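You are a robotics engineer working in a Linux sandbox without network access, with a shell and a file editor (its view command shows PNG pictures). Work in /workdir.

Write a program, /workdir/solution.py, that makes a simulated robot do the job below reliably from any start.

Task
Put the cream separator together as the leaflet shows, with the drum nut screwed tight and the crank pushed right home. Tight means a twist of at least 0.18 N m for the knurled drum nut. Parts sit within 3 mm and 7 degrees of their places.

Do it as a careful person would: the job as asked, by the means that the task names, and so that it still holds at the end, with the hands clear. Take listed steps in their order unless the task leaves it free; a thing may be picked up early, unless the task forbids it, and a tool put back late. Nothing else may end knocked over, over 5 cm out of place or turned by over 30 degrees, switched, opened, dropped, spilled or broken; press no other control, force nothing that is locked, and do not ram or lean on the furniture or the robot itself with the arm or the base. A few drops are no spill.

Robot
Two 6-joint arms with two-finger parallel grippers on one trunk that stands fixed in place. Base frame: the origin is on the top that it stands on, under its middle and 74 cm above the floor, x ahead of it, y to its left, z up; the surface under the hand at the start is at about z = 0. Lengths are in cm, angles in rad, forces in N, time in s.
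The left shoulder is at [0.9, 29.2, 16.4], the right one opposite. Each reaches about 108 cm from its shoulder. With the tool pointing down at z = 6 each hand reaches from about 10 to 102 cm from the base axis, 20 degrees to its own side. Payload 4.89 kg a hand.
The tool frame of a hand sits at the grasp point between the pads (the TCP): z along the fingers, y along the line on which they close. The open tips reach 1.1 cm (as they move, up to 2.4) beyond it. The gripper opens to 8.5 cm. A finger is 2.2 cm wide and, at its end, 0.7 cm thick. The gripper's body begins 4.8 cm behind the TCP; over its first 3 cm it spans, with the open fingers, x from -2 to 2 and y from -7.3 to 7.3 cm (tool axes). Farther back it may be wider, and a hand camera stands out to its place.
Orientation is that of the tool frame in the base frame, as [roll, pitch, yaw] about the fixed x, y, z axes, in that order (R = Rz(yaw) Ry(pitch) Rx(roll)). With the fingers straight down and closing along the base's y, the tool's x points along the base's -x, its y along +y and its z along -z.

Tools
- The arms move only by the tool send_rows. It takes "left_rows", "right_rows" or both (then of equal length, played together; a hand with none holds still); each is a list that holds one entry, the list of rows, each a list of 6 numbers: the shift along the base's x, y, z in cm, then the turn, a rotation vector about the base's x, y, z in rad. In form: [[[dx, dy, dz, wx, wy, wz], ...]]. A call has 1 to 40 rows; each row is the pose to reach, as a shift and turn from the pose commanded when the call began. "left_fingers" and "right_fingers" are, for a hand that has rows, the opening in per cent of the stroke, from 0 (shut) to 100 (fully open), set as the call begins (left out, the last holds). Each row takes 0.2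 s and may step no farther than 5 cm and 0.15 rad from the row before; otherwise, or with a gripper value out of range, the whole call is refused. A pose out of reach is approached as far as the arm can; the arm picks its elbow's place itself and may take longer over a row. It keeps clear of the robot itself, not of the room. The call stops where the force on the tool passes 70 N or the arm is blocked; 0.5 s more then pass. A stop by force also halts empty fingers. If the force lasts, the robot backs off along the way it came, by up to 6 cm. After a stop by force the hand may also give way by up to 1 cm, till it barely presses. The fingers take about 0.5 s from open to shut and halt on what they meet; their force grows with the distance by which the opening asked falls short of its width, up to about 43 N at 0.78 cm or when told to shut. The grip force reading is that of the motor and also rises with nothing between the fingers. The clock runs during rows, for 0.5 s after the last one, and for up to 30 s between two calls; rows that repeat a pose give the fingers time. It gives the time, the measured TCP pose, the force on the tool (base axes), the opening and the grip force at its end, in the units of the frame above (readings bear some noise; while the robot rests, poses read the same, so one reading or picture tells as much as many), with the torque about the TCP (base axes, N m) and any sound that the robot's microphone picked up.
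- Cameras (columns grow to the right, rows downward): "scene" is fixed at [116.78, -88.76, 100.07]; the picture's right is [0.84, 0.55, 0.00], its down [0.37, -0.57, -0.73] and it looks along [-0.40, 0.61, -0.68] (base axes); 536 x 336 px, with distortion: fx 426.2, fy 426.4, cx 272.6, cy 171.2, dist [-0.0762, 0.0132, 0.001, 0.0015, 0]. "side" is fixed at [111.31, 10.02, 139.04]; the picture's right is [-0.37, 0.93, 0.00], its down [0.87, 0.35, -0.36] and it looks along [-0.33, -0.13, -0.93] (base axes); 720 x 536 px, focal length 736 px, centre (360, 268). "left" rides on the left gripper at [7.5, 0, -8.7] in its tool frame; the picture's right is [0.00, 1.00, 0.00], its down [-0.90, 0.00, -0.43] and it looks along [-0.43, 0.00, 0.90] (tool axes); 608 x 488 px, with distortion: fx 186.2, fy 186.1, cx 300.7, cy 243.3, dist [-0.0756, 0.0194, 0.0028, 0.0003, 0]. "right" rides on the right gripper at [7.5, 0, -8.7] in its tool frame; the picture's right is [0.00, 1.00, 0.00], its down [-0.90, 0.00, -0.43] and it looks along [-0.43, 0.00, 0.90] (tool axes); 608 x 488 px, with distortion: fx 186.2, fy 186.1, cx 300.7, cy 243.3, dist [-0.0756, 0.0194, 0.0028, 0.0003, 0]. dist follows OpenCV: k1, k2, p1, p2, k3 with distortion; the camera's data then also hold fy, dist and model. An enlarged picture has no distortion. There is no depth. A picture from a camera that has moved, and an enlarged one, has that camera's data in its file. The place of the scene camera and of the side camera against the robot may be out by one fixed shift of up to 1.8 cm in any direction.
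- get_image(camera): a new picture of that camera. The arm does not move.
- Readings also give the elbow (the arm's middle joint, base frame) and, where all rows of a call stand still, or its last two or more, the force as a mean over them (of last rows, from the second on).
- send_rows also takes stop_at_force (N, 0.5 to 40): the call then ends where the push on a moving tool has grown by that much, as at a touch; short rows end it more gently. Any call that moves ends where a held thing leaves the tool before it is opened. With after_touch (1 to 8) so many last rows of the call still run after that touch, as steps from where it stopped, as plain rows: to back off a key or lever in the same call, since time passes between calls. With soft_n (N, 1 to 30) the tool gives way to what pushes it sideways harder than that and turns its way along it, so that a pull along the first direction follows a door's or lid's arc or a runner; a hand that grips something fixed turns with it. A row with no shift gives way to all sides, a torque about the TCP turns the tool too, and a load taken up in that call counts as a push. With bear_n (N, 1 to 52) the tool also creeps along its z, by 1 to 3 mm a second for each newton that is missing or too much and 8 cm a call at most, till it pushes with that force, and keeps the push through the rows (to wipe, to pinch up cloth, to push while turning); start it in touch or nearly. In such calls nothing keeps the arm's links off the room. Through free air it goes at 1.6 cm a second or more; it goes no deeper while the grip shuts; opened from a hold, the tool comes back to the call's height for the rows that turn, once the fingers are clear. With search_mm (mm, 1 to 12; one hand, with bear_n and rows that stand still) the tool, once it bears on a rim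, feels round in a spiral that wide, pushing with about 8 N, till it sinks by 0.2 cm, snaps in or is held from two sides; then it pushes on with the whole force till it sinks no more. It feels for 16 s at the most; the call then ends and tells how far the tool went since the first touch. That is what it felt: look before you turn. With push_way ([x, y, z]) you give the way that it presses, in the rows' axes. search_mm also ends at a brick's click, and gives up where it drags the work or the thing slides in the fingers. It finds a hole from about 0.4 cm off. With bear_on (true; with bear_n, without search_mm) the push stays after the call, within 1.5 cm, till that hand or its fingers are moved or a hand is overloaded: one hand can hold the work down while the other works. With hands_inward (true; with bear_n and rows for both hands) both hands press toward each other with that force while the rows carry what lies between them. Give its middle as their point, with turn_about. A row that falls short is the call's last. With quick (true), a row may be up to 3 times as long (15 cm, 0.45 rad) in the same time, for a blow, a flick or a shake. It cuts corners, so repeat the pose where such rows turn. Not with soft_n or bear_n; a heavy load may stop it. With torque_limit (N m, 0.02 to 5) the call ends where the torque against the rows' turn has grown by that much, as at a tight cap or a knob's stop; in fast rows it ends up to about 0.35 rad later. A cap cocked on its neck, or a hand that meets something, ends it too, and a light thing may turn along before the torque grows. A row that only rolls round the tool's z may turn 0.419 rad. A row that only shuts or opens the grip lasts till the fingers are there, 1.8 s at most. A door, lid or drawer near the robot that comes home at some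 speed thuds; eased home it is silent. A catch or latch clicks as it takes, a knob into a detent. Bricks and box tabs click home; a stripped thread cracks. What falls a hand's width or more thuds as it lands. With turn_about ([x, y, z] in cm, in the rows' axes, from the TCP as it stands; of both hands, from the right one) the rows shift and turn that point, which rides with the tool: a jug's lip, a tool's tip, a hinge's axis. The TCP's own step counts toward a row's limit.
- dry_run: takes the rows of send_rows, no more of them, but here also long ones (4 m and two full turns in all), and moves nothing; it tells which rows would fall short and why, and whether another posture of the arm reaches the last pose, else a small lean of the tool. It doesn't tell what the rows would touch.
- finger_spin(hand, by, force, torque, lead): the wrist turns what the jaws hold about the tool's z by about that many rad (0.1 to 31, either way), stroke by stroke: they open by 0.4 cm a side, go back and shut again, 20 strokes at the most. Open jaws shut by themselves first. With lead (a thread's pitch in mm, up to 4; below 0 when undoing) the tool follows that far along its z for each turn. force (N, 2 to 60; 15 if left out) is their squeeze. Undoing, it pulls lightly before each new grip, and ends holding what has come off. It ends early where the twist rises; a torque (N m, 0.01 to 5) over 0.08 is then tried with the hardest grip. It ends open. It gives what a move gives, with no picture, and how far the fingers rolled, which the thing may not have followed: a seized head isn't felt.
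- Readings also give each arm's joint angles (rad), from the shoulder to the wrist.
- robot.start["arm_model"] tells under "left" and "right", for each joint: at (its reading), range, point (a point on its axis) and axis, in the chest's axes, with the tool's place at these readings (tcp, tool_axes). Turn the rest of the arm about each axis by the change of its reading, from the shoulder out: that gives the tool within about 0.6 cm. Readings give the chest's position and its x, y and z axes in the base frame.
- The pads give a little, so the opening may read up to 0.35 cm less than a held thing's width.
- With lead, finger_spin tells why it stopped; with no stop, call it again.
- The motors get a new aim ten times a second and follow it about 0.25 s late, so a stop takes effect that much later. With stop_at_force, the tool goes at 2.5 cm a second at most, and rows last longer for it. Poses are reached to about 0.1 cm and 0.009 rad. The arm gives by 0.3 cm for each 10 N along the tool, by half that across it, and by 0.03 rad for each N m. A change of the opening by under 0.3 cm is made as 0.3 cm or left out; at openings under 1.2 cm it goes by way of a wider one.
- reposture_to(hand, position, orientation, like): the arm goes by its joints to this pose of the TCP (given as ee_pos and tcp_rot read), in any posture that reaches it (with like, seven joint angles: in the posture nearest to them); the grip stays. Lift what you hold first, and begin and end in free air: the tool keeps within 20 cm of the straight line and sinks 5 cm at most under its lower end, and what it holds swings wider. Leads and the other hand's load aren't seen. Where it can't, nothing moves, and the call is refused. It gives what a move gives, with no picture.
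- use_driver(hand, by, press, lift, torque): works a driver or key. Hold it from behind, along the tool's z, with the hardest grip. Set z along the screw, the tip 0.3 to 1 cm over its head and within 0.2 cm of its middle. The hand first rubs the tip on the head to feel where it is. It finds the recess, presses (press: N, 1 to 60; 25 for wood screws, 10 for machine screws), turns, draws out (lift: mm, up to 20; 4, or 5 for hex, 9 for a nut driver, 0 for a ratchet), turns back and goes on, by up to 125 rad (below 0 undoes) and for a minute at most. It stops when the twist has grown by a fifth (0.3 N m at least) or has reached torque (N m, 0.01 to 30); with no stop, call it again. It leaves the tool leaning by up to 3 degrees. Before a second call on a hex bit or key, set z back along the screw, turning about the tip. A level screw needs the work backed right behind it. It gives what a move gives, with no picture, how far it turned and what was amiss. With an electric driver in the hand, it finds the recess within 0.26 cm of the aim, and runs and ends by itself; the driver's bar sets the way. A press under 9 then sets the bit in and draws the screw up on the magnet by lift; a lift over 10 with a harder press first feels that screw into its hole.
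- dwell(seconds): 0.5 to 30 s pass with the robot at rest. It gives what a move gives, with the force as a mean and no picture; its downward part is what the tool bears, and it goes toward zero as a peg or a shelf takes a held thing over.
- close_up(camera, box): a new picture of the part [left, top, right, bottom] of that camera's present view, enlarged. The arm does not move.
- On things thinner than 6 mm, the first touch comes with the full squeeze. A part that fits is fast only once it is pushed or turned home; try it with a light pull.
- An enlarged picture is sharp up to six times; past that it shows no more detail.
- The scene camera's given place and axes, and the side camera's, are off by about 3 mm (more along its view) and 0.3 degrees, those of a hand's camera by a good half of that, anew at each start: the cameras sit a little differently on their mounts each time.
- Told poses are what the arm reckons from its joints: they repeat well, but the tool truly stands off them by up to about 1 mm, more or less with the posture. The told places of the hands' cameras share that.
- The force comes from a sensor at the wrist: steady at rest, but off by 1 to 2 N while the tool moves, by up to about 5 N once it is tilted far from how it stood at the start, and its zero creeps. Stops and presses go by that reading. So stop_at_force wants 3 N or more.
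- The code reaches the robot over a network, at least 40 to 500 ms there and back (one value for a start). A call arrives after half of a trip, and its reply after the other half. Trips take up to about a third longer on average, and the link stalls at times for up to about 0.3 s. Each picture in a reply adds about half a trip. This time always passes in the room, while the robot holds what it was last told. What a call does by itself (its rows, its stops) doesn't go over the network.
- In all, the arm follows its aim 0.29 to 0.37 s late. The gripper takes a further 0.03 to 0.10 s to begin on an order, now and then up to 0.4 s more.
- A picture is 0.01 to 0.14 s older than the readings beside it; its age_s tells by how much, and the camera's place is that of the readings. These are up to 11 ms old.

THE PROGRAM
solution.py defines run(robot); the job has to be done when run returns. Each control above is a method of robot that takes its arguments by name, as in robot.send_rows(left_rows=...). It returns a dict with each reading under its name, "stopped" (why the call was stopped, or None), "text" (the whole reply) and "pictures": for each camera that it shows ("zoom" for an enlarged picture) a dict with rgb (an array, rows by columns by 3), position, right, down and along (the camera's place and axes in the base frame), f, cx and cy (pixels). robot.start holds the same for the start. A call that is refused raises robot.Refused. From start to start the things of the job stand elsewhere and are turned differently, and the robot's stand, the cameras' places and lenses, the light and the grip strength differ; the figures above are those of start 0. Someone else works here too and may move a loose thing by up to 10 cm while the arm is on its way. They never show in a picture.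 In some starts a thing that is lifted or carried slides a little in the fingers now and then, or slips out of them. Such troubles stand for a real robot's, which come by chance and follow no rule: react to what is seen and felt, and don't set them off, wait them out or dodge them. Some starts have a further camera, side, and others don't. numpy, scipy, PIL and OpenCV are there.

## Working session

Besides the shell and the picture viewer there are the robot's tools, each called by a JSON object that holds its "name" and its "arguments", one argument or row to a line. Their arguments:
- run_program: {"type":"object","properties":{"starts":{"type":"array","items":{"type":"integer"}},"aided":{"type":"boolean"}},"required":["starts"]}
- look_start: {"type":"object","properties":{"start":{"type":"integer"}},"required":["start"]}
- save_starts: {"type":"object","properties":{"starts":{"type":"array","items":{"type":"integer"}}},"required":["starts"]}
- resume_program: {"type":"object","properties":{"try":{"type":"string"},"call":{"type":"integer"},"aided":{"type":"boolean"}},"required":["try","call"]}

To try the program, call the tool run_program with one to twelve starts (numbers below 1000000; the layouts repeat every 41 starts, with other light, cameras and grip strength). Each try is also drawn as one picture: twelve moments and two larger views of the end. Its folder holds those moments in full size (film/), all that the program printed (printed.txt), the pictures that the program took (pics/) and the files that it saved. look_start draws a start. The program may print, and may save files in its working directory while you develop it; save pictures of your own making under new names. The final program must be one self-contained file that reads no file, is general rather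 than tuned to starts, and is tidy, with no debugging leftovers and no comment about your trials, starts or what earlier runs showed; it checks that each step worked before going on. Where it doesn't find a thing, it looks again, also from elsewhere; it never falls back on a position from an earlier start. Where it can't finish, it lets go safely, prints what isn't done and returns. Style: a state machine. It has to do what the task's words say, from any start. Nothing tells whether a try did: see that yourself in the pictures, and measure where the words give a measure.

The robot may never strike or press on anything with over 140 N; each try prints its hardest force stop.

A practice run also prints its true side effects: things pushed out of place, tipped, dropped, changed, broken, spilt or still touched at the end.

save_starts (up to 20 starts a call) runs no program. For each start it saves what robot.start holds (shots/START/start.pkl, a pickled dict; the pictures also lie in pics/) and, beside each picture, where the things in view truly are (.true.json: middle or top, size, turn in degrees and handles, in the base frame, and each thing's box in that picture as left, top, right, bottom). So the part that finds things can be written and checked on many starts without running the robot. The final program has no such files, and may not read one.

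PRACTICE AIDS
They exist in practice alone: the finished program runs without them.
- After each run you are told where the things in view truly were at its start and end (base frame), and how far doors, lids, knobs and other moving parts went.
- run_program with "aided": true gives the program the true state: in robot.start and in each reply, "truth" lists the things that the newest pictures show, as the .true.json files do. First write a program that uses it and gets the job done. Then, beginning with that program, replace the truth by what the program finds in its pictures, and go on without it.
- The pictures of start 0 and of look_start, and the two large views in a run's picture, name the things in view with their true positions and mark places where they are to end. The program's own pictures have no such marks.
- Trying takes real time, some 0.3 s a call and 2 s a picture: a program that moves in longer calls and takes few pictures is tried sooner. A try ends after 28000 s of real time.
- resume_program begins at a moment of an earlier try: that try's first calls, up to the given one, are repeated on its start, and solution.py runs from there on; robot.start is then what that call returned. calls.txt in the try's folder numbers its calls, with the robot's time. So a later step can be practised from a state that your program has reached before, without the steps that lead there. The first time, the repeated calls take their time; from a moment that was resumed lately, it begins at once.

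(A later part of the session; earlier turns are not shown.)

```bash
cd /workdir/dev; cat e_hand.py; cat top.sh; cat lg.sh
```

```text
class Hand:
    """One arm with its gripper and camera."""

    def __init__(self, link, side):
        self.link, self.side = link, side
        start = link.robot.start
        self.arm = Arm(start, side)
        picture = start["pictures"][side]
        self.lens = float(picture["f"]), np.array([picture["cx"], picture["cy"]]), np.array(picture["rgb"].shape[1::-1])
        self.mount = self.pose.inv() @ View(picture).camera
        self.correction = Pose()  # of the camera's place on its mount
        self.bias = np.zeros(3)  # by how much this arm reckons things to lie off from where the right one does
        self.held = None  # the thing in the fingers
        self.hold = Pose()  # its pose in the tool's frame
        self.slipped = False  # whether the robot has felt it leave the fingers

    def reading(self, name):
        return np.array(self.link.last[f"{self.side}_{name}"], float)

    @property
    def pose(self):
        return Pose(self.reading("ee_pos"), Rotation.from_euler("xyz", self.reading("tcp_rot")).as_matrix())

    @property
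    def joints(self):
        return self.reading("joint angles")[Arm.JOINTS]

    @property
    def opening(self):
        return float(self.reading("gripper_width"))

    @property
    def force(self):
        return self.reading("mean force" if f"{self.side}_mean force" in self.link.last else "contact_force")

    @property
    def camera(self):
        return self.pose @ self.mount @ self.correction

    @property
    def blinds(self):
        """What of this arm may hide things from a camera."""
        return [(gripper(self.opening), self.pose), (Balls(*self.arm.links(self.joints)), Pose())]

    @property
    def load(self):
        """The pose of the held thing."""
        return self.pose @ self.hold

    def play(self, poses, opening=None, **options):
        """Sends poses as rows. Gives why the hand stopped early, or None."""
        if opening is not None:
            options[f"{self.side}_fingers"] = float(np.clip(opening / 8.5 * 100, 0, 100))
        start = self.pose
        while poses:
            rows = []
            for pose in poses[:40]:
                w = rotvec_of(pose.R @ start.R.T)
                if rows and np.linalg.norm(w) > 2.9:
                    break
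                rows.append([float(v) for v in np.r_[pose.p - start.p, w]])
            stopped = self.link.call("send_rows", **{f"{self.side}_rows": [rows]}, **options)["stopped"]
            if stopped:
                self.slipped |= "left the tool" in stopped
                return stopped
            poses, start = poses[len(rows):], poses[len(rows) - 1]
        return None

    def move(self, *legs, step=4.0, opening=None, **options):
        """Goes through legs, each a pose or a list of poses, easing off at the end of each."""
        poses, here = [], self.pose
        for leg in legs:
            poses += eased([here] + (leg if isinstance(leg, list) else [leg]), step)
            here = poses[-1]
        return self.play(poses + [here], opening, **options)

    def creep(self, goal, way, marks=(), force=4.0):
        """Goes to goal against the direction way till the tool meets something; slowly at the end and at marks."""
        left = float((self.pose.p - goal.p) @ way)
        poses = eased([self.pose, goal.shifted(way * left)], 0.6)
        while left > 0:
            slow = min(abs(left - mark) for mark in (0, *marks))
            left = max(left - np.clip(slow - 0.35, 0.1, 0.45), 0)
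            poses.append(goal.shifted(way * left))
        return self.play(poses + [goal], stop_at_force=force)

    def bear(self, way, force, rows=5, **options):
        """Presses along way with this force."""
        return self.play([self.pose] * rows, bear_n=force, push_way=[float(v) for v in way], **options)

    def fingers(self, opening):
        return self.play([self.pose] * 3, opening)

    def look(self, points, margin=1.0):
        """An enlarged picture that takes in these points."""
        f, centre, size = self.lens
        q = self.camera.inv()(np.atleast_2d(points))
        depth = np.maximum(q[:, 2:], 3.0)
        pixels, pad = centre + f * q[:, :2] / depth, f * margin / depth
        low, high = np.clip((pixels - pad).min(axis=0), 0, size), np.clip((pixels + pad).max(axis=0), 0, size)
        half = size / 2 * np.clip(((high - low) / size).max(), 1 / 6, 1)
        middle = np.clip((low + high) / 2, half, size - half)
        box = [int(round(v)) for v in np.r_[middle - half, middle + half]]
        view = View(self.link.call("close_up", camera=self.side, box=box)["pictures"]["zoom"], self.correction)
        view.blinds = self.blinds[:1]
        return view


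class Onlooker:
    """The fixed scene camera. Its told place is off, so each picture is lined up on the machine."""

    def __init__(self, link):
        self.link, self.whole = link, View(link.robot.start["pictures"]["scene"])
        self.error = None  # by how much things seem shifted

    def look(self, point, machine, blinds, others=()):
        """A list of one enlarged picture round a point near the machine, or of none if it can't be lined up."""
        half = self.whole.size / 12
        middle = np.clip(self.whole.project(point + (0 if self.error is None else self.error)), half, self.whole.size - half)
        box = [int(round(v)) for v in np.r_[middle - half, middle + half]]
        view = View(self.link.call("close_up", camera="scene", box=box)["pictures"]["zoom"])
        told, steps = view.camera, np.arange(-2.8, 2.9, 0.4)

        def line_up(error, free, blurs):
            view.camera, view.blinds = told.shifted(-error), blinds
            fit = fit_shape(machine.shape, machine.pose, [view], np.r_[free, 0, 0, 0], others, blurs, told.R)
            return fit.support * (fit.count > 60), error + fit.pose.p - machine.pose.p

        errors = [self.error]
        if self.error is None:
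            errors = [told.R @ (a, b, 0) for a in steps for b in steps]
            errors = sorted(errors, key=lambda error: -line_up(error, (0, 0, 0), (0.15,))[0])[:6]
        support, error = max((line_up(error, (0.2, 0.2, 0.3), (0.15, 0.08, 0.04)) for error in errors), key=lambda fit: fit[0])
        if support < 0.25:
            return []
        view.camera, self.error = told.shifted(-error), error
        return [view]


def pointing_down(position, yaw=0.0):
    return Pose(position, turn(Z * yaw) @ DOWN)


def eased(path, step, turn_step=0.13):
    """Poses for rows along a path, with short rows at both ends."""
    lengths = [max(np.linalg.norm(b.p - a.p) / step, np.linalg.norm(rotvec_of(b.R @ a.R.T)) / turn_step, 1e-6)
               for a, b in zip(path, path[1:])]
    marks = np.r_[0, np.cumsum(lengths)]
    for count in range(1, 400):
        speeds = np.minimum(np.minimum(np.arange(count) + 1, count - np.arange(count)) * 0.34, 1)
        if speeds.sum() >= marks[-1]:
            break
    poses = []
    for mark in np.cumsum(speeds) / speeds.sum() * marks[-1]:
        i = min(np.searchsorted(marks, mark), len(lengths)) - 1
        poses.append(path[i].toward(path[i + 1], (mark - marks[i]) / lengths[i]))
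    return poses


class Link:
    """The connection to the robot; keeps the newest readings."""

    def __init__(self, robot):
        self.robot, self.last = robot, robot.start

    def call(self, control, **arguments):
        reply = getattr(self.robot, control)(**arguments)
        self.last = reply if "left_ee_pos" in reply else {**self.last, **reply}
        return reply
#!/bin/bash
# top.sh RUN from to
W=${W:-175} ./lg.sh $1 "^CHOOSE $2" 900 | grep -v -E "^ plan|onlook" | awk -v e="^CHOOSE $3" '$0~e{exit} 1' | awk '/^(APPROACH|CHOOSE|CARRY)/{q=1} /^(AIM|INSERT|CHECK|INSPECT|HUNT|DRAG|SET_DOWN|REVIEW)/{q=0} !q||/^[a-z]|stopped|leant/' | grep -v -E "^(INSERT)" | awk '/fit machine.*d\[0.0,0.0,0.0\]/{next} 1' | awk '{k=$1 $2 $3; if($1=="fit"&&$2!="machine")k=$1 $2} k==p&&$1=="fit"&&$2!="machine"{next} {p=k} 1' | sed -E 's/ #[0-9]+$//; s/ c[0-9]+$//'
#!/bin/bash
# lg.sh RUN [from-regex] [n]: compact log
f=/workdir/runs/$1/log.txt
awk -v re="${2:-^SURVEY}" '$0~re{p=1} p' $f | grep -v -E "fingers: 100.0\} .*w8.[45].* T\[[^]]*\] *$|^RELEASE|^GRIP" | sed -E 's/ T\[[^]]*\]//; s/(left|right)_fingers/f/; s/stop_at_force/saf/; s/; the commanded pose is now.*//; s/, /,/g; s/^ +/ /' | cut -c1-${W:-190} | head -${3:-60}
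```

```bash
cd /workdir/dev; ./top.sh 045_start76 cream crank | cut -c1-170; cat b_table.py | head -150
```

```text
AIM cream spout left t=911
 fit machine s0.43 n575 d[-0.06,-0.0,0.0] -> [53.81,9.77,-0.01] y90 t0.0 
 fit cream spout s0.53 n712 d[0.01,0.08,0.02] -> [53.9,9.89,16.97] y12 t0.3 
 c320  {saf: 4.0} -> [54.05,9.6,18.0] w4.87 F[-0.3,0.6,-0.1] load [53.89,9.73,10.95] y10 t0.1 
 c321  {bear_n: 8.0} -> [54.05,9.6,18.0] w4.87 F[-1.9,1.0,6.2] load [53.89,9.73,10.95] y10 t0.1 
 c322  {f: 68.82} -> [54.05,9.6,18.0] w5.91 F[-0.4,0.4,-0.2] load [53.89,9.73,10.95] y10 t0.1 
CHECK cream spout left t=924
 fit machine s0.43 n587 d[0.03,-0.01,0.02] -> [53.84,9.76,0.01] y90 t0.0 
 fit cream spout s0.52 n783 d[0.02,-0.14,-0.13] -> [53.86,9.62,10.88] y11 t0.8 
AIM float chamber left t=950
 fit machine s0.47 n565 d[-0.06,-0.12,0.08] -> [53.78,9.64,0.09] y90 t0.0 
 fit float chamber s0.39 n496 d[-0.16,-0.01,0.06] -> [53.64,9.74,18.3] y-16 t1.8 
 c337  {saf: 4.0} -> [54.07,9.62,19.5] w5.77 F[-0.8,0.5,0.4] load [53.78,9.66,16.31] y-24 t0.1 
 c338  {bear_n: 8.0} -> [54.09,9.61,19.47] w5.77 F[-1.7,0.5,6.7] load [53.8,9.66,16.28] y-24 t0.3 
 c339  {f: 80.0} -> [54.09,9.61,19.47] w6.80 F[-0.8,0.3,-0.1] load [53.79,9.66,16.28] y-24 t0.4 
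CHECK float chamber left t=961
 fit machine s0.44 n286 d[-0.02,0.01,0.04] -> [53.76,9.65,0.13] y89 t0.0 
 fit float chamber s0.50 n567 d[0.01,0.04,0.08] -> [53.77,9.69,16.31] y89 t1.4 
AIM float left t=988
 fit machine s0.39 n685 d[0.03,-0.06,0.05] -> [53.79,9.59,0.18] y89 t0.0 
 fit float s0.48 n329 d[-0.09,0.05,0.19] -> [53.64,9.68,20.88] y22 t0.6 err [-0.26,-0.02,0.18] t0
 c354  {saf: 4.0} -> [53.97,9.5,20.66] w1.15 F[-1.2,-0.1,0.5] load [53.82,9.53,17.26] y22 t0.3 
 c355  {f: 21.18} -> [53.97,9.5,20.66] w1.79 F[-0.8,-0.1,-0.4] load [53.82,9.52,17.26] y22 t0.3 
CHECK float left t=1000
 fit machine s0.38 n481 d[0.03,0.01,0.04] -> [53.82,9.6,0.21] y90 t0.0 
 fit float s0.50 n296 d[0.02,-0.11,0.02] -> [53.84,9.49,17.33] y90 t1.0 err [-0.27,-0.08,0.23] t0
AIM tank left t=1034
 fit machine s0.50 n125 d[-0.12,0.14,-0.0] -> [53.7,9.74,0.21] y90 t0.0 
 fit tank s0.31 n414 d[-0.16,-0.14,0.14] -> [53.66,9.48,21.21] y-45 t2.1 
 c372  {saf: 4.0} -> [53.97,9.92,23.23] w1.76 F[-0.9,0.0,-0.9] load [53.75,9.72,19.64] y-45 t0.5 
 c373  {bear_n: 8.0,search_mm: 3.0} -> [54.29,9.84,22.44] w1.76 F[-0.1,-0.1,4.9] load [54.07,9.64,18.85] y-45 t0.4 the left tool went since the first touch: [0.26,-0.06,-
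 c375  {bear_n: 8.0} -> [54.09,9.86,22.41] w1.76 F[-1.8,0.8,5.7] load [53.88,9.65,18.82] y-45 t0.6 
 c376  {f: 32.94} -> [54.08,9.86,22.41] w2.83 F[-0.5,0.1,-1.0] load [53.87,9.65,18.82] y-45 t0.6 
CHECK tank left t=1058
 fit machine s0.74 n47 d[-0.03,0.0,-0.0] -> [53.7,9.7,0.21] y90 t0.0 
 fit tank s0.27 n531 d[-0.04,-0.16,0.13] -> [53.69,9.54,18.94] y90 t2.0 
AIM stopper left t=1089
 fit machine s0.29 n262 d[0.28,0.05,-0.01] -> [54.01,9.75,0.2] y90 t0.0 
 fit stopper s0.44 n207 d[-0.93,-0.27,0.13] -> [52.79,9.45,23.07] y90 t6.4 err [-0.13,0.02,0.09] t9
 c393  {saf: 4.0} -> [54.5,9.62,28.42] w3.44 F[0.2,-0.5,-0.9] load [53.99,9.7,19.74] y90 t0.1 
 c394  {bear_n: 5.0} -> [54.51,9.62,28.41] w3.44 F[-0.6,0.0,4.9] load [54.0,9.7,19.73] y90 t0.1 
 c395  {f: 49.41} -> [54.5,9.62,28.41] w4.23 F[0.2,-0.1,-1.4] load [53.99,9.7,19.73] y90 t0.1 
CHECK stopper left t=1103
 fit machine s0.38 n165 d[-0.19,-0.07,-0.02] -> [53.82,9.67,0.19] y90 t0.0 
 fit stopper s0.51 n214 d[-0.07,-0.02,-0.09] -> [53.75,9.65,19.7] y90 t0.5 err [-0.23,0.02,-0.06] t0


class Grip:
    """A way to hold a part: the point between the pads, and the part's width there.

    The fingers close along the x of frame (the part's own, if left out). They and the point are turned about its z
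    by one of spins, and lean about the closing line to either side by one of leans. bites tell where on the pads
    the point may lie: how far from their middle line and from their ends. gap is the room left on each side when
    they are open, ask the opening that is asked to hold the part. The hand comes and goes along its fingers, unless
    the grip is plumb. Fingers that stand out under the part let it go short of its place, by drop.
    """

    def __init__(self, point, width, bites, leans=(0,), spins=range(0, 180, 15), gap=0.5, ask=0.0, cost=0.0,
                 frame=Pose(), plumb=False, drop=0.0):
        self.point, self.width, self.frame, self.plumb = np.array(point, float), width, frame, plumb
        self.bites = sorted({(side * aside, deep) for aside, deep in bites for side in (-1, 1)})
        self.leans, self.spins = np.radians(np.union1d(leans, np.negative(leans))), np.radians(spins)
        self.open, self.ask, self.cost, self.drop = min(width + 2 * gap, 8.5), ask, cost, drop

    def way_out(self, tool):
        return Z if self.plumb else -tool.axis

    def holds(self):
        """Each pose of the tool in the part's frame, with what it costs."""
        found = []
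        for spin, lean, flip, (aside, deep) in itertools.product(self.spins, self.leans, (1, -1), self.bites):
            R = turn(Z * spin) @ turn(X * lean) @ np.c_[flip * Y, flip * X, -Z]
            tool = Pose(turn(Z * spin) @ self.point - R @ [aside, 0, tip_reach(self.width) - deep], R)
            found.append((self.cost + abs(lean) + 0.4 * abs(aside), self.frame @ tool))
        return found


class Part:
    """A kind of thing: its shape and colour, how it is wont to rest, and its grips.

    tilts are its turns about its own x as it is wont to lie, rests the turns in which to put it down, best first.
    From a tilt of up to rights it falls upright by itself. period is the turn about its axis that leaves it looking
    the same (0 for a turned part). A thing with a round core is found by that core first.
    """

    def __init__(self, name, shape, colour="plain", grips=(), count=1, tilts=(0,), rests=(np.eye(3),), rights=0,
                 period=0.0, cored=False):
        self.name, self.shape, self.colour, self.grips, self.count = name, shape, colour, grips, count
        self.tilts, self.rests, self.rights, self.period = np.radians(tilts), rests, np.radians(rights), period
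        self.core = Shape(shape.pieces[0]) if cored else None

    def at_rest(self, R):
        """Whether the part lies in one of its rests with these axes."""
        return any(R[2] @ rest[2] > 0.97 if self.period else abs(R[2, 2] - rest[2, 2]) < 0.03 for rest in self.rests)


FULL = 2 * np.pi
SLANTS = (15, 30, 45, 55, 65, 80, 95, 110, 125)
LYING = turn(X * np.pi / 2)
ON_SOCKET = turn(-Y * np.arctan2(4.85, 1.5))  # the crank stands on its socket's mouth and its arm's end
CORNERS = [(0, 0.8), (0.55, 0.55), (0.8, 0.3)]


def by_tube(height):
    """The grip on a spout's tube, which leaves it at this height."""
    return Grip((0, 0, 2.9), 1.3, CORNERS[:2], (20, 35, 50, 70, 90), range(0, 180, 30), cost=3,
                frame=Pose((4.2, 0, height), swing(Z, (4.95, 0, -0.55))))


stand = Part("stand", STAND, "any", period=FULL, cored=True)
tray = Part("tray", TRAY, period=FULL)
mat = Part("mat", MAT, period=np.pi)
leaflet = Part("leaflet", LEAFLET, period=FULL)
tub = Part("tub", TUB, period=np.pi)
pedestal = Part("pedestal", PEDESTAL)
FIXTURES = [tray, mat, leaflet, tub, pedestal]

drum = Part("drum bottom", DRUM, tilts=(0, 40, 107), rights=15, grips=[
    Grip((0, 0, 8.3), 1.2, [(0, 1.5)]), Grip((0, 0, 5.5), 1.2, CORNERS[:2], SLANTS, cost=0.5),
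    Grip((0, 0, 1.65), 6.2, CORNERS[:2], SLANTS[2:], cost=2)])
WALL = dict(width=0.5, bites=[(1.1, 0)], leans=(45,), gap=0.4, plumb=True)
seal = Part("seal", SEAL, "red", grips=[Grip((2.82, 0, 0.06), **WALL, spins=range(0, 360, 30), drop=0.4)])
RAISED_WALL = [Grip((2.82, 0, -0.1), **WALL, spins=(spin,), cost=abs(spin) / 30, drop=0.5) for spin in (0, -15, 15)]
ON_RIM = [Grip((3.42, 0, 0.5), 0, [(0, 0)], spins=(0,), gap=0), Grip((0, 3.82, 0.5), 0, [(0, 0)], spins=(-90,), gap=0)]
BEHIND_RIM = [Grip((-4.05, 0, 0), 0, [(0, 0)], spins=(0,), gap=0), Grip((0, -4.45, 0), 0, [(0, 0)], spins=(-90,), gap=0)]
distributor = Part("distributor", DISTRIBUTOR, rights=40, grips=[
    Grip((0, 0, 3.5), 1.7, [(0, 1.2)]), Grip((0, 0, 3.0), 1.7, CORNERS, SLANTS, cost=0.5)])
BY_RIM = Grip((0, 0, 0), 5.2, CORNERS, (0, *SLANTS), cost=2, drop=0.55)
disc = Part("cone disc", DISC, count=7, rights=70, grips=[
    Grip((0, 0, 0), 5.2, [(0, 0.78)], drop=0.55), Grip((0, 0, 1.35), 2.6, [(0, 0.4)], ask=2.2, cost=1), BY_RIM])
brass_cone = Part("brass cone", BRASS_CONE, "brass", rights=65, grips=[Grip((0, 0, 1.85), 2.0, [(0, 0.35)]), BY_RIM])
hood = Part("hood", HOOD, rights=40, grips=[
    Grip((0, 0, 3.2), 6.0, [(0, 1.0)]), Grip((0, 0, 5.9), 3.0, [(0, 0.35)], cost=1),
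    Grip((0, 0, 3.0), 6.0, [(0, 0.8)], SLANTS, cost=1)])
nut = Part("drum nut", NUT, "brass", rights=62, grips=[
    Grip((0, 0, 0.6), 2.9, [(0, 0.35)]), Grip((0, 0, 0.55), 2.9, CORNERS[1:], SLANTS, cost=2)])
steel_spout = Part("steel spout", STEEL_SPOUT, rights=50, period=FULL, cored=True, grips=[
    Grip((0, 0, 5.35), 7.9, [(0, 0.4)]), by_tube(3.5)])
cream_spout = Part("cream spout", CREAM_SPOUT, rights=50, period=FULL, cored=True, grips=[
    Grip((0, 0, 5.45), 4.85, [(0, 0.5)]), Grip((0, 0, 5.45), 4.85, CORNERS[2:], SLANTS[:5], cost=2), by_tube(2.6)])
chamber = Part("float chamber", CHAMBER, rights=45, grips=[Grip((0, 0, 2.2), 5.8, [(0, 0.8)], (0, *SLANTS))])
TO_POUR = Grip((0, 0, 2.2), 5.8, [(0, 1.2)], (62, 70))
milk_float = Part("float", FLOAT, rights=70, grips=[
    Grip((0, 0, 1.55), 1.2, [(0, 0.38)], gap=0.3), Grip((0, 0, 0.5), 4.4, CORNERS, (0, *SLANTS), cost=2)])
tank = Part("tank", TANK, rights=70, grips=[
    Grip((0, 0, 2.0), 1.8, [(0, 0.7)]), Grip((0, 0, 2.0), 1.8, CORNERS[1:2], (15, 30), cost=1),
    Grip((0, 0, 0.3), 6.7, CORNERS[2:], (110, 125), cost=2)])
stopper = Part("stopper", STOPPER, "dark", tilts=(90,), rests=[LYING], period=np.pi, grips=[
    Grip((0, 0, 6.9), 3.4, [(0, 0.45), (0.75, 0.35), (0.8, 0.25)], (0, *SLANTS[:-1]), (0,), gap=0.4),
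    *[Grip((0, 0, z), 1.0, [(0, 0.35), (0.8, 0.25)], SLANTS[:-1], (0,), gap=0.4, cost=0.5) for z in (2.5, 3.5, 4.5)],
    Grip((0, 0, 6.9), 1.14, [(0, 0.5)], spins=(90,), cost=0.3)])
crank = Part("crank", CRANK, "red", tilts=(90, -90), rests=[ON_SOCKET, LYING, LYING.T], period=FULL, grips=[
    Grip((0, -1.4, 0), 2.0, [(0, 0.7)], range(10, 65, 10), (90,)),
    *[Grip((1.95, 0, z), 0.9, [(0.7, 0.4), (0.4, 0.6)], (45, 55, 65), (0,), gap=0.35, cost=1) for z in (-2.3, -2.7)],
    *[Grip((0, 0, z), 2.0, CORNERS[:2], range(30, 155, 15), (0,), frame=Pose((2.4, 0, -5), ALONG_X)) for z in (2.0, 3.0)],
    Grip((1.2, 0, 0), 2.4, CORNERS[:2], range(45, 140, 15), (0,), cost=1)])
REVERSIBLE = [seal, nut]  # either way up


class Step:
    """One step of the leaflet: where a part sits in the stand's frame, and how it gets there.

    It comes along way from a distance of travel, takes hold at a distance of mouth and is let go at a distance of
    drop. It is then pressed with press, and the wrist must be free to turn clockwise by sweep.
    """

    def __init__(self, part, place, travel, mouth, yaw=0.0, way=Z, drop=0.0, press=0.0, sweep=0.0):
        self.part, self.seat = part, upright(place, np.radians(yaw))
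        self.travel, self.mouth, self.way, self.drop, self.press, self.sweep = travel, mouth, way, drop, press, sweep


SHAFT_TOP = 15.6  # of the seated drum bottom


def over_shaft(part, height, mouth=SHAFT_TOP, **how):
    return Step(part, Z * height, SHAFT_TOP + 0.7 - height, mouth - height, **how)


STEPS = [
    Step(drum, Z * 5.8, 1.8, 0.9, sweep=2.0),
    over_shaft(seal, 7.6),
    over_shaft(distributor, 8.0),
    *[over_shaft(disc, 8.1 + 0.5 * k, 11.4, drop=0.3 * (k == 0)) for k in range(disc.count)],
    over_shaft(brass_cone, 11.6, 14.35),
    over_shaft(hood, 8.0, 9.45, press=10),
    over_shaft(nut, 14.35, drop=0.9, sweep=4.0),
    Step(steel_spout, Z * 5.9, 10.5, 0.7, yaw=195, press=8),
    Step(cream_spout, Z * 11.0, 5.4, 0.7, yaw=280, press=8),
    Step(chamber, Z * 16.1, 1.6, 0.7, press=8),
    Step(milk_float, Z * 17.1, 3.0, 2.3),
    Step(tank, Z * 18.6, 1.8, 0.8, press=8),
    Step(stopper, Z * 19.6, 2.6, 1.6, press=5),
    Step(crank, (8.8, 0, SHAFT_LEVEL), 3.0, 2.1, way=X, drop=1.2)]
```

```bash
cd /workdir/dev; cat z_dev.py; ls ../runs/045_start76 | head -30; for s in 76 73; do echo == $s; grep -E "^(AIM|CHECK)|fit machine" ../runs/045_start$s/log.txt | grep -v "d\[0.0, 0.0, 0.0\]" | awk '/^(AIM|CHECK)/{h=$0;next} h{print h, $0; h=""}' | sed -E 's/ +/ /g; s/, /,/g' | cut -c1-130; done
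```

```text
# ---- development logging (not part of the final program)
import time, pickle
def r2(v,n=2): return np.round(np.asarray(v,float),n).tolist()
def ps(P): return '%s y%.0f t%.1f'%(r2(P.p),np.degrees(P.yaw),np.degrees(P.tilt))
NAMES={'stand':'separator stand','seal':'drum seal','distributor':'milk distributor','hood':'drum hood','float':'milk float','stopper':'milk stopper','crank':'separator crank'}
PARTS=list(dict.fromkeys(s.part for s in STEPS))
SHAPES={id(p.shape):p.name for p in PARTS+FIXTURES+[stand]}
DEV={'job':None,'n':0,'state':'','truth':[]}
_fit=fit_shape
def fit_shape(shape,pose,views,free,others=(),*a,**k):
    f=_fit(shape,pose,views,free,others,*a,**k); show(f,shape,pose,views,others); return f
def show(f,shape,pose,views,others):
    if views and not isinstance(views[0],TopView) and not DEV.get('quiet'):
        name=SHAPES.get(id(shape),'machine'); m=f.pose(shape.middle)
        T=sorted([t for t in DEV['truth'] if t['name']==NAMES.get(name,name)],key=lambda t:np.linalg.norm(m-t['centre']))
        print('      fit %s s%.2f n%d d%s -> %s'%(name,f.support,f.count,r2(f.pose.p-pose.p),ps(f.pose)),('err %s t%s'%(r2(m-T[0]['centre']),T[0]['tilt']) if T else ''),'#%d'%DEV['n'])
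        v=views[-1]; im=v.rgb[:,:,::-1].copy(); pts,_=seen_edges(shape,f.pose,v,others)
        for u,w in v.project(f.pose(pts)):
            if abs(u)<5000 and abs(w)<5000: cv2.circle(im,(int(u*16),int(w*16)),14,(0,255,0),-1,cv2.LINE_AA,4)
        cv2.imwrite('o%03d_%s_%s.jpg'%(DEV['n'],DEV['state'],name.replace(' ','_')),im,[1,80]); DEV['n']+=1
_anew=fit_anew
def fit_anew(shape,pose,views,free,others=(),frame=np.eye(3)):
    q=DEV.get('quiet'); DEV['quiet']=True; f=_anew(shape,pose,views,free,others,frame); DEV['quiet']=q
    show(f,shape,pose,views,others); return f
_call=Link.call
def call(self,control,**a):
    r=_call(self,control,**a); DEV['calls']=DEV.get('calls',0)+1
    if r.get('truth'): DEV['truth']=r['truth']
    job=DEV['job']; h=job.hand
    opts={k:(r2(v) if not isinstance(v,str) else v) for k,v in a.items() if not k.endswith('_rows') and k not in('hand','push_way')}
    notes=[l[:230] for l in r['text'].split('\n') if not l.startswith(('clock','left_','right_','chest','stops so far','Nothing in')) and 'joints allow' not in l and 'changed by as much as was asked' not in l and l.strip()]
    if control!='close_up' and (notes or r['stopped'] or set(opts)-{'left_fingers','right_fingers'} or opts):
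        print('    c%d %s %s -> %s w%.2f F%s T%s'%(DEV['calls'],control.replace('send_rows',''),str(opts).replace("'",''),r2(h.pose.p),h.opening,r2(h.force,1),r2(h.reading('torque'))),('load '+ps(h.load)) if h.held else '',' | '.join(notes))
    return r
Link.call=call
def logged(name):
    f=getattr(Job,name)
    def g(self):
        DEV['job']=self; DEV['state']=name; t=time.process_time()
        print('%s %s %s t=%.0f c%d'%(name.upper(),STEPS[self.done].part.name if self.done<len(STEPS) else '',self.hand.side,self.link.last['clock'],DEV.get('calls',0)),flush=True)
        s=f(self)
        if name=='survey' and self.machine:
            for h in self.hands: print('   calib',h.side,r2(h.correction.p),r2(np.degrees(rotvec_of(h.correction.R))))
            print('   '+'; '.join('%s %s %.2f'%(t.part.name,ps(t.pose),t.support) for t in [self.machine]+self.fixtures+self.loose),'missing',[p.name for p in self.missing()])
            pickle.dump([(t.part.name,t.pose.p,t.pose.R,t.support) for t in [self.machine]+self.fixtures+self.loose],open('found.pkl','wb'))
        if name=='search': print('   '+'; '.join('%s %s %.2f'%(t.part.name,ps(t.pose),t.support) for t in self.loose if t.part is self.step.part),'missing',[p.name for p in self.missing()])
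        if name in('choose','approach','carry') and self.plan: print('      plan',self.hand.side,'cost %.2f lean %.0f'%(self.plan.cost,np.degrees(lean_of(self.plan.tool))),r2(self.plan.tool.p),'j',r2(self.plan.joints,1),'cpu %.1f'%(time.process_time()-t))
        return s
    setattr(Job,name,g)
for s_ in State:
    if s_ is not State.END: logged(s_.name.lower())

_onlook=Onlooker.look
def onlook(self,point,machine,blinds,others=()):
    DEV['quiet']=True; t=time.process_time()
    v=_onlook(self,point,machine,blinds,others); DEV['quiet']=False
    s=_fit(machine.shape,machine.pose,v,np.zeros(6),others,(0.04,)) if v else Fit(None)
    print('      onlook',len(v),None if self.error is None else r2(self.error),'s%.2f n%d cpu%.1f'%(s.support,s.count,time.process_time()-t))
    return v
Onlooker.look=onlook

import sys
_run=run
def run(robot):
    sys.stdout=open('log.txt','w',buffering=1)
    try: _run(robot)
    except Exception:
        import traceback; print('crash',traceback.format_exc()[-500:].replace('\n',' | '))
    finally: sys.stdout=sys.__stdout__; print(''.join(l for l in open('log.txt') if l[0].islower() or l.startswith(('Not in','The '))) [-700:])

def raw_view(v): return dict(jpg=cv2.imencode('.png',v.rgb)[1],p=v.camera.p,R=v.camera.R,f=v.f,centre=v.centre,blind=[(b.p,b.R) for _,b in v.blinds[:1]])
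def raw_things(ts): return [(t.part.name,t.pose.p,t.pose.R,t.support) for t in ts]
def truth_of(part,m):
    T=sorted([t for t in DEV['truth'] if t['name']==NAMES.get(part.name,part.name)],key=lambda t:np.linalg.norm(m-t['centre']))
    return ('err %s t%s'%(r2(m-T[0]['centre'],1),T[0]['tilt'])) if T else ''
_locate=locate
def locate(part,sights,area,known):
    DEV['quiet']=True; t=time.process_time(); n=DEV['loc']=DEV.get('loc',0)+1
    pickle.dump(dict(part=part.name,sights=[[raw_view(v) for v in s] for s in sights],area=area,known=raw_things(known),done=DEV['job'].done,truth=DEV['truth']),open('loc%02d.pkl'%n,'wb'))
    r=_locate(part,sights,area,known); DEV['quiet']=False
    print('      locate L%d %s cpu%.0f:'%(n,part.name,time.process_time()-t),'; '.join('%s %.2f %s'%(ps(x.pose),x.support,truth_of(part,x.middle)) for x in r[:3]))
    return r
_recheck=Job.recheck
def recheck(self,sights):
    DEV['quiet']=True; before={t:t.pose for t in self.loose}; _recheck(self,sights); DEV['quiet']=False
    ch=['%s %s'%(t.part.name,'gone %.2f'%t.support if t not in self.loose else 'moved %s %.2f'%(r2(t.pose.p-P.p),t.support)) for t,P in before.items() if t not in self.loose or t.pose is not P]
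    if ch: print('      recheck','; '.join(ch))
Job.recheck=recheck
_retry=Job.retry
def retry(self,why,*a):
    if 'left the' in why: print('      LOST at',r2(self.spot,1),'stand',r2(self.machine.pose.p[:2],1))
    return _retry(self,why,*a)
Job.retry=retry
calls.txt
film
film.png
found.pkl
log.txt
o000_survey_stand.jpg
o001_survey_stand.jpg
o002_approach_drum_bottom.jpg
o003_approach_drum_bottom.jpg
o004_aim_stand.jpg
o005_aim_drum_bottom.jpg
o006_check_stand.jpg
o007_check_drum_bottom.jpg
o008_check_drum_bottom.jpg
o009_check_drum_bottom.jpg
o010_check_stand.jpg
o011_check_stand.jpg
o012_approach_seal.jpg
o013_approach_seal.jpg
o014_approach_seal.jpg
o015_approach_seal.jpg
o016_approach_seal.jpg
o017_aim_machine.jpg
o018_aim_seal.jpg
o019_check_machine.jpg
o020_check_seal.jpg
o021_check_seal.jpg
o022_check_seal.jpg
o023_check_machine.jpg
o024_check_machine.jpg
== 76
AIM seal right t=216 c88 fit machine s0.48 n398 d[-0.06,0.07,-0.05] -> [54.02,9.72,-0.04] y90 t0.0 #17
CHECK seal right t=229 c94 fit machine s0.55 n376 d[-0.02,-0.02,0.06] -> [54.0,9.7,0.01] y91 t0.0 #19
AIM distributor right t=253 c104 fit machine s0.45 n884 d[0.05,-0.02,-0.0] -> [54.05,9.68,0.01] y90 t0.0 #27
CHECK distributor right t=264 c110 fit machine s0.47 n775 d[0.02,0.0,-0.01] -> [54.07,9.69,0.0] y91 t0.0 #29
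AIM cone disc right t=290 c120 fit machine s0.42 n894 d[0.0,-0.01,-0.01] -> [54.07,9.68,-0.01] y90 t0.0 #37
CHECK cone disc right t=302 c126 fit machine s0.43 n726 d[0.01,0.0,0.0] -> [54.08,9.68,-0.01] y90 t0.0 #39
AIM cone disc right t=327 c136 fit machine s0.45 n794 d[-0.0,0.01,0.01] -> [54.07,9.69,0.01] y90 t0.0 #47
CHECK cone disc right t=339 c142 fit machine s0.43 n755 d[0.0,-0.02,0.0] -> [54.08,9.67,0.01] y90 t0.0 #49
AIM cone disc left t=372 c153 fit machine s0.39 n852 d[0.05,-0.03,0.02] -> [53.89,9.74,0.03] y90 t0.0 #57
CHECK cone disc left t=384 c159 fit machine s0.45 n750 d[0.0,0.02,-0.02] -> [53.89,9.76,0.01] y90 t0.0 #59
AIM cone disc left t=408 c169 fit machine s0.38 n1002 d[-0.1,-0.03,-0.01] -> [53.79,9.73,0.0] y90 t0.0 #67
CHECK cone disc left t=419 c175 fit machine s0.40 n886 d[0.03,0.03,0.0] -> [53.82,9.76,0.01] y90 t0.0 #69
AIM cone disc right t=448 c186 fit machine s0.32 n1025 d[0.0,0.03,-0.07] -> [54.06,9.69,-0.06] y90 t0.0 #77
CHECK cone disc right t=460 c192 fit machine s0.39 n775 d[-0.01,-0.02,0.01] -> [54.05,9.67,-0.04] y89 t0.0 #79
AIM cone disc right t=484 c202 fit machine s0.35 n918 d[0.03,0.02,-0.01] -> [54.08,9.69,-0.05] y90 t0.0 #87
CHECK cone disc right t=494 c208 fit machine s0.38 n708 d[-0.02,0.02,0.01] -> [54.06,9.71,-0.04] y90 t0.0 #89
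AIM cone disc right t=523 c220 fit machine s0.32 n965 d[0.01,-0.01,-0.03] -> [54.06,9.69,-0.07] y90 t0.0 #98
CHECK cone disc right t=533 c226 fit machine s0.34 n824 d[-0.02,-0.07,0.02] -> [54.04,9.63,-0.05] y90 t0.0 #100
AIM brass cone right t=556 c236 fit machine s0.35 n885 d[0.05,0.04,-0.0] -> [54.09,9.66,-0.05] y90 t0.0 #108
CHECK brass cone right t=566 c242 fit machine s0.37 n632 d[-0.02,0.03,0.03] -> [54.07,9.69,-0.02] y90 t0.0 #110
AIM hood right t=589 c252 fit machine s0.31 n973 d[0.01,-0.03,-0.02] -> [54.08,9.66,-0.04] y90 t0.0 #118
CHECK hood right t=604 c259 fit machine s0.36 n602 d[-0.0,0.0,0.0] -> [54.07,9.66,-0.04] y90 t0.0 #120
AIM drum nut right t=632 c269 fit machine s0.41 n639 d[0.03,0.04,-0.03] -> [54.1,9.69,-0.08] y91 t0.0 #128
CHECK drum nut right t=836 c286 fit machine s0.49 n442 d[-0.01,0.01,0.02] -> [54.09,9.7,-0.06] y90 t0.0 #130
AIM steel spout left t=869 c297 fit machine s0.47 n569 d[0.02,-0.04,0.02] -> [53.87,9.76,-0.04] y90 t0.0 #138
CHECK steel spout left t=885 c304 fit machine s0.46 n530 d[0.0,0.02,0.03] -> [53.87,9.77,-0.01] y90 t0.0 #140
AIM cream spout left t=911 c316 fit machine s0.43 n575 d[-0.06,-0.0,0.0] -> [53.81,9.77,-0.01] y90 t0.0 #150
CHECK cream spout left t=924 c323 fit machine s0.43 n587 d[0.03,-0.01,0.02] -> [53.84,9.76,0.01] y90 t0.0 #152
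AIM float chamber left t=950 c333 fit machine s0.47 n565 d[-0.06,-0.12,0.08] -> [53.78,9.64,0.09] y90 t0.0 #160
CHECK float chamber left t=961 c340 fit machine s0.44 n286 d[-0.02,0.01,0.04] -> [53.76,9.65,0.13] y89 t0.0 #164
AIM float left t=988 c350 fit machine s0.39 n685 d[0.03,-0.06,0.05] -> [53.79,9.59,0.18] y89 t0.0 #172
CHECK float left t=1000 c356 fit machine s0.38 n481 d[0.03,0.01,0.04] -> [53.82,9.6,0.21] y90 t0.0 #180
AIM tank left t=1034 c368 fit machine s0.50 n125 d[-0.12,0.14,-0.0] -> [53.7,9.74,0.21] y90 t0.0 #190
CHECK tank left t=1058 c377 fit machine s0.74 n47 d[-0.03,0.0,-0.0] -> [53.7,9.7,0.21] y90 t0.0 #198
AIM stopper left t=1089 c389 fit machine s0.29 n262 d[0.28,0.05,-0.01] -> [54.01,9.75,0.2] y90 t0.0 #208
CHECK stopper left t=1103 c396 fit machine s0.38 n165 d[-0.19,-0.07,-0.02] -> [53.82,9.67,0.19] y90 t0.0 #216
AIM crank left t=1313 c436 fit machine s0.29 n184 d[0.02,-0.11,-0.01] -> [53.85,9.57,0.17] y90 t0.0 #233
CHECK crank left t=1347 c448 fit machine s0.53 n82 d[0.14,0.05,0.02] -> [53.99,9.61,0.19] y90 t0.0 #241
== 73
AIM seal right t=238 c98 fit machine s0.42 n397 d[-0.07,0.02,0.03] -> [46.17,3.38,-0.04] y78 t0.0 #19
CHECK seal right t=250 c104 fit machine s0.48 n449 d[-0.01,-0.01,0.04] -> [46.16,3.37,0.01] y78 t0.0 #21
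AIM distributor right t=272 c114 fit machine s0.44 n963 d[0.04,0.0,-0.08] -> [46.2,3.38,-0.07] y78 t0.0 #29
CHECK distributor right t=284 c120 fit machine s0.40 n883 d[0.03,0.0,0.02] -> [46.23,3.38,-0.05] y78 t0.0 #31
AIM cone disc right t=305 c130 fit machine s0.41 n893 d[-0.01,-0.01,0.0] -> [46.22,3.37,-0.05] y78 t0.0 #39
CHECK cone disc right t=317 c136 fit machine s0.35 n755 d[-0.02,-0.01,0.07] -> [46.2,3.36,0.02] y78 t0.0 #41
AIM cone disc right t=341 c146 fit machine s0.38 n896 d[0.04,0.03,-0.01] -> [46.23,3.39,0.01] y78 t0.0 #49
CHECK cone disc right t=353 c152 fit machine s0.35 n800 d[0.01,-0.04,-0.0] -> [46.24,3.35,0.01] y78 t0.0 #51
AIM cone disc right t=376 c162 fit machine s0.36 n898 d[0.02,0.01,-0.04] -> [46.26,3.36,-0.04] y79 t0.0 #59
CHECK cone disc right t=388 c168 fit machine s0.34 n780 d[-0.05,0.01,-0.02] -> [46.22,3.37,-0.05] y78 t0.0 #61
AIM cone disc right t=412 c178 fit machine s0.36 n904 d[0.05,-0.01,-0.02] -> [46.26,3.36,-0.07] y79 t0.0 #69
CHECK cone disc right t=423 c184 fit machine s0.35 n786 d[-0.04,-0.0,0.0] -> [46.23,3.35,-0.07] y78 t0.0 #71
AIM cone disc right t=450 c194 fit machine s0.31 n755 d[-0.01,0.01,-0.02] -> [46.22,3.36,-0.09] y78 t0.0 #79
CHECK cone disc right t=461 c200 fit machine s0.35 n817 d[0.02,-0.01,0.04] -> [46.24,3.35,-0.05] y78 t0.0 #81
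AIM cone disc right t=489 c212 fit machine s0.39 n841 d[-0.0,0.01,0.01] -> [46.24,3.37,-0.04] y78 t0.0 #90
CHECK cone disc right t=499 c218 fit machine s0.34 n814 d[0.0,-0.0,0.0] -> [46.24,3.36,-0.04] y78 t0.0 #92
AIM cone disc right t=530 c230 fit machine s0.34 n995 d[-0.0,0.02,-0.05] -> [46.23,3.38,-0.08] y78 t0.0 #101
CHECK cone disc right t=539 c236 fit machine s0.35 n796 d[-0.03,-0.02,0.01] -> [46.2,3.36,-0.07] y77 t0.0 #103
AIM brass cone right t=563 c246 fit machine s0.33 n992 d[0.05,-0.02,0.01] -> [46.26,3.35,-0.06] y78 t0.0 #111
CHECK brass cone right t=573 c252 fit machine s0.33 n723 d[-0.05,0.0,-0.01] -> [46.2,3.35,-0.07] y78 t0.0 #113
AIM hood right t=595 c262 fit machine s0.37 n697 d[0.06,0.0,-0.0] -> [46.26,3.36,-0.07] y78 t0.0 #121
CHECK hood right t=609 c269 fit machine s0.41 n507 d[-0.06,0.0,-0.02] -> [46.2,3.36,-0.09] y78 t0.0 #123
AIM drum nut right t=638 c280 fit machine s0.44 n633 d[0.08,0.04,0.01] -> [46.28,3.4,-0.08] y78 t0.0 #131
CHECK drum nut right t=830 c297 fit machine s0.57 n330 d[-0.03,-0.07,0.03] -> [46.25,3.33,-0.05] y78 t0.0 #133
AIM steel spout left t=860 c308 fit machine s0.42 n578 d[-0.03,0.03,0.03] -> [46.04,3.24,-0.02] y78 t0.0 #141
CHECK steel spout left t=874 c315 fit machine s0.49 n543 d[0.03,-0.03,-0.01] -> [46.07,3.21,-0.03] y78 t0.0 #143
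AIM cream spout left t=905 c327 fit machine s0.45 n426 d[0.0,0.06,-0.04] -> [46.07,3.28,-0.07] y78 t0.0 #153
CHECK cream spout left t=917 c334 fit machine s0.52 n462 d[0.01,-0.05,-0.01] -> [46.08,3.23,-0.08] y78 t0.0 #155
AIM float chamber left t=946 c346 fit machine s0.42 n528 d[0.02,0.17,0.04] -> [46.1,3.4,-0.04] y78 t0.0 #164
CHECK float chamber left t=957 c353 fit machine s0.62 n138 d[0.02,0.07,0.03] -> [46.11,3.47,-0.01] y79 t0.0 #166
AIM float left t=983 c363 fit machine s0.42 n684 d[-0.01,-0.02,0.02] -> [46.1,3.43,0.0] y78 t0.0 #174
CHECK float left t=994 c369 fit machine s0.53 n419 d[0.02,-0.01,-0.01] -> [46.12,3.43,-0.01] y78 t0.0 #182
AIM tank right t=1033 c382 fit machine s0.47 n9 d[0.06,-0.16,-0.0] -> [46.36,3.39,-0.01] y78 t0.0 #192
CHECK tank right t=1046 c389 fit machine s0.51 n197 d[-0.04,-0.16,0.0] -> [46.26,3.39,-0.01] y78 t0.0 #206
AIM stopper right t=1099 c408 fit machine s0.42 n339 d[0.05,0.2,-0.07] -> [46.31,3.59,-0.08] y78 t0.0 #216
AIM stopper right t=1102 c412 fit machine s0.36 n473 d[0.08,-0.04,-0.07] -> [46.4,3.55,-0.15] y79 t0.0 #219
CHECK stopper right t=1114 c419 fit machine s0.57 n177 d[-0.17,0.02,-0.01] -> [46.22,3.57,-0.16] y79 t0.0 #227
AIM crank left t=1301 c459 fit machine s0.38 n608 d[0.03,0.02,0.06] -> [46.07,3.47,-0.1] y78 t0.0 #244
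CHECK crank left t=1337 c471 fit machine s0.42 n66 d[-0.1,-0.36,-0.0] -> [45.97,3.12,-0.1] y78 t0.0 #252
```

```bash
cd /workdir/dev; cat b_parts.py
```

```text
# ------------------------------------------------------------------- parts
# A part's origin is the middle of its underside, z its axis.

ALONG_X = turn(Y * np.pi / 2)


def rod(a, b, radius):
    a, b = np.array(a, float), np.array(b, float)
    length = np.linalg.norm(b - a)
    return Lathe([(0, 0), (radius, 0), (radius, length), (0, length)], Pose(a, swing(Z, b - a)), plain=(1, 2))


def link(a, b, width, thickness):
    """A flat bar between two points (y, z) of the gripper."""
    a, b = np.r_[0, a], np.r_[0, b]
    return Block((-width / 2, -thickness / 2, -0.5), (width / 2, thickness / 2, np.linalg.norm(b - a) + 0.5),
                 Pose(a, turn(-X * np.arctan2(b[1] - a[1], b[2] - a[2]))))


def tip_reach(opening):
    """How far the finger tips stand beyond the TCP."""
    return -3.3 + float(np.sqrt(5.72 ** 2 - (opening / 2 - 0.6) ** 2))


@functools.lru_cache(maxsize=None)
def gripper_shape(opening):
    half, tip, shut = opening / 2, tip_reach(opening), 1 - opening / 8.5
    pieces = [Block((-2, -3.7, -8), (2, 3.7, -6)), Block((-2, -2.2, -6), (2, 2.2, -4.8)),
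              Block((-4.5, -2, -12.5), (-2, 2, -8.3)), Block((3, -1.6, -12.5), (9.8, 1.6, -9.2)),
              Lathe([(0, -19), (4, -19), (4, -13), (3.8, -7.5), (0, -7.5)])]
    for s in (-1, 1):
        pieces += [Block((-1.1, s * half, tip - 3.75), (1.1, s * (half + 0.7), tip)),
                   Block((-0.8, s * (half + 0.7), tip - 4.4), (0.8, s * (half + 1.35), tip - 0.6)),
                   link((s * (half + 0.75), tip - 4.45), (s * (half + 2.55), tip - 5.1), 2.7, 1.1),
                   link((s * 1.32, -7.75), (s * (half + 0.75), tip - 4.45), 3.8, 1.1),
                   link((s * (half + 2.55), tip - 5.1), (s * (6.3 - 0.75 * shut), -8.7 + 2.4 * shut), 2.2, 1.2)]
    return Shape(*pieces)


def gripper(opening):
    return gripper_shape(round(float(np.clip(opening, 0, 8.5)), 1))


SEAT_LEVEL = 5.4  # of the stand's steel plate
SHAFT_LEVEL = 7.5  # of the crank shaft
SHAFT_END = 10.9

STAND = Shape(
    Lathe([(4.6, 1.4), (4.6, 5.0), (4.65, 5.0), (4.65, SEAT_LEVEL), (3.98, SEAT_LEVEL), (3.98, 6.3), (3.82, 6.5),
           (3.68, 6.5), (3.68, SEAT_LEVEL), (0, SEAT_LEVEL)], plain=(0, 1)),
    Block((-0.5, -0.5, SEAT_LEVEL), (0.5, 0.5, 6.7)),
    Block((8.6, -0.5, SHAFT_LEVEL - 0.5), (SHAFT_END, 0.5, SHAFT_LEVEL + 0.5)),
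    Lathe([(0, 5.6), (2.8, 5.9), (2.8, 8.4), (0, 8.8)], Pose((0, 0, SHAFT_LEVEL), ALONG_X)),
    Block((5.75, -1.77, 1.4), (8.45, 1.77, 5.4)),
    Block((-6.4, -6.2, 0.2), (8.8, 6.2, 1.35), trim=1.8))
DRUM = Shape(
    Lathe([(0, 1.5), (3.1, 1.5), (3.1, 1.8), (2.47, 1.8), (2.47, 2.02), (2.3, 2.2), (0.6, 2.2), (0.6, 9.62),
           (0.48, 9.8), (0, 9.8)]),
    Block((-1.27, -1.27, 0), (1.27, 1.27, 1.5)))
SEAL = Shape(Lathe([(2.54, 0), (3.05, 0), (3.05, 0.4), (2.54, 0.4), (2.54, 0)]))
DISTRIBUTOR = Shape(Lathe([(0.76, 0), (2.15, 0), (2.15, 0.08), (0.97, 1.2), (0.85, 1.2), (0.85, 4.5), (0.77, 4.6),
                           (0.64, 4.6), (0.64, 0.12), (0.76, 0)]))
DISC = Shape(Lathe([(2.36, 0), (2.6, 0), (1.3, 1.28), (1.3, 1.42), (1.14, 1.61), (0.915, 1.61), (0.915, 1.22),
                    (1.22, 1.22), (2.36, 0)]))
BRASS_CONE = Shape(Lathe([(2.36, 0), (2.6, 0), (1.31, 1.27), (1.31, 1.42), (1.0, 1.42), (1.0, 2.2), (0.66, 2.2),
                          (0.66, 1.25), (1.22, 1.25), (2.36, 0)]))
HOOD = Shape(Lathe([(2.83, 0), (3, 0), (3, 4), (1.5, 5.5), (1.5, 6.3), (0.65, 6.3), (0.65, 6.15), (2.73, 3.9),
                    (2.73, 0.15), (2.83, 0)], plain=(7,)))
NUT = Shape(Lathe([(0.63, 0), (1.5, 0), (1.5, 1.0), (1.45, 1.1), (0.63, 1.1), (0.63, 0)], plain=(2,)))
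STEEL_SPOUT = Shape(
    Lathe([(4.11, 0), (4.3, 0), (4.3, 5), (3.95, 5), (3.95, 5.6), (3.79, 5.8), (3.65, 5.8), (3.65, 5), (4.01, 4.7),
           (4.01, 0.15), (4.11, 0)], plain=(8,)),
    rod((4.2, 0, 3.5), (9.15, 0, 2.95), 0.65), rod((9.15, 0, 2.95), (10, 0, 2), 0.65))
CREAM_SPOUT = Shape(
    Lathe([(4.11, 0), (4.3, 0), (4.3, 3.55), (2.42, 4.85), (2.42, 5.92), (2.18, 5.92), (2.06, 5.77), (2.06, 4.85),
           (4.01, 3.45), (4.01, 0.15), (4.11, 0)], plain=(8,)),
    rod((4.2, 0, 2.6), (9.15, 0, 2.05), 0.68), rod((9.15, 0, 2.05), (10.1, 0, 1), 0.68))
CHAMBER = Shape(Lathe([(0, 0), (1.85, 0), (2.03, 0.3), (2.03, 0.7), (2.9, 0.7), (2.9, 3.18), (2.78, 3.3), (2.6, 3.3),
                       (2.6, 1), (0, 1)], plain=(2,)))
FLOAT = Shape(Lathe([(0, 0), (2.05, 0), (2.2, 0.15), (2.2, 0.82), (2.05, 1.02), (0.6, 1.02), (0.6, 1.9), (0.5, 2),
                     (0, 2)]))
TANK = Shape(Lathe([(0, 0.8), (3.05, 0.8), (3.11, 0), (3.35, 0), (3.35, 0.8), (6.28, 2.73), (6.7, 6.2), (6.83, 6.4),
                    (6.67, 6.6), (6.5, 6.35), (6.08, 2.78), (3.08, 1), (0.9, 1), (0.9, 2.6), (0.62, 2.6), (0.62, 1),
                    (0, 1)], plain=(6, 8)))
STOPPER = Shape(Lathe([(0, 0), (0.33, 0), (0.5, 0.3), (0.5, 6.3)]), Block((-1.7, -0.57, 6.3), (1.7, 0.57, 7.5), trim=0.15))
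# The crank's origin is the mouth of its socket; x runs out along the shaft, z from the handle to the hub.
CRANK = Shape(Block((0, -1, -1), (2.4, 1, 1)), Block((1.5, -0.55, -5.85), (2.4, 0.55, -1), trim=0.15),
              Lathe([(0, 0), (0.7, 0), (1, 0.45), (1, 3.75), (0.7, 4.2), (0, 4.2)], Pose((2.4, 0, -5), ALONG_X), plain=(2, 3)))
PEG = [(0.95, 0.8), (0.95, 2.9), (0.72, 2.9), (0.72, 3.3), (0, 3.3)]
PEDESTAL = Shape(Lathe([(2.64, 0.8), (2.64, 1.7), (2.08, 1.7), (2.08, 2.1), (0, 2.1)]))  # the seal's, at the tray's origin
HOLDER = np.array([8.4, 8.4, 0.8])  # the foot of the stopper's holder
TRAY = Shape(
    Block((-4.25, -12.65, 0), (29.45, 21.05, 0.8)), Block((-0.42, -8.82, 0.8), (0.42, -7.98, 1.7)),
    Block(HOLDER - [1.12, 1.12, 0], HOLDER + [1.12, 1.12, 1.6]),
    *[Lathe(PEG, Pose((x, y, 0))) for x in (16.8, 25.2) for y in (-8.4, 0, 8.4, 16.8)])
MAT = Shape(Block((-16.85, -12.45, 0), (16.85, 12.45, 0.8)))
TUB = Shape(Block((-13.4, -8.1, 0), (13.4, 8.1, 8), trim=2))
LEAFLET = Shape(Block((-0.3, -21, 0.2), (0, 21, 30.2), Pose(R=turn(-Y * np.pi / 6))))
```

```bash
cd /workdir/runs; ls 045_start76 | grep -v -E "^o[0-9]"; cat 045_start76/printed.txt | head -60 | cut -c1-250; ls 045_start76/film | head; ls 045_start76/pics | tail -5
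```

```text
calls.txt
film
film.png
found.pkl
log.txt
pics
printed.txt
solution.py
crank: put down to be taken anew
crank: put down to be taken anew
The separator is put together.

00_0s.png
01_41s.png
02_69s.png
03_142s.png
04_201s.png
05_290s.png
06_365s.png
07_519s.png
08_781s.png
09_1029s.png
505_zoom.png
507_zoom.json
507_zoom.png
509_zoom.json
509_zoom.png
```

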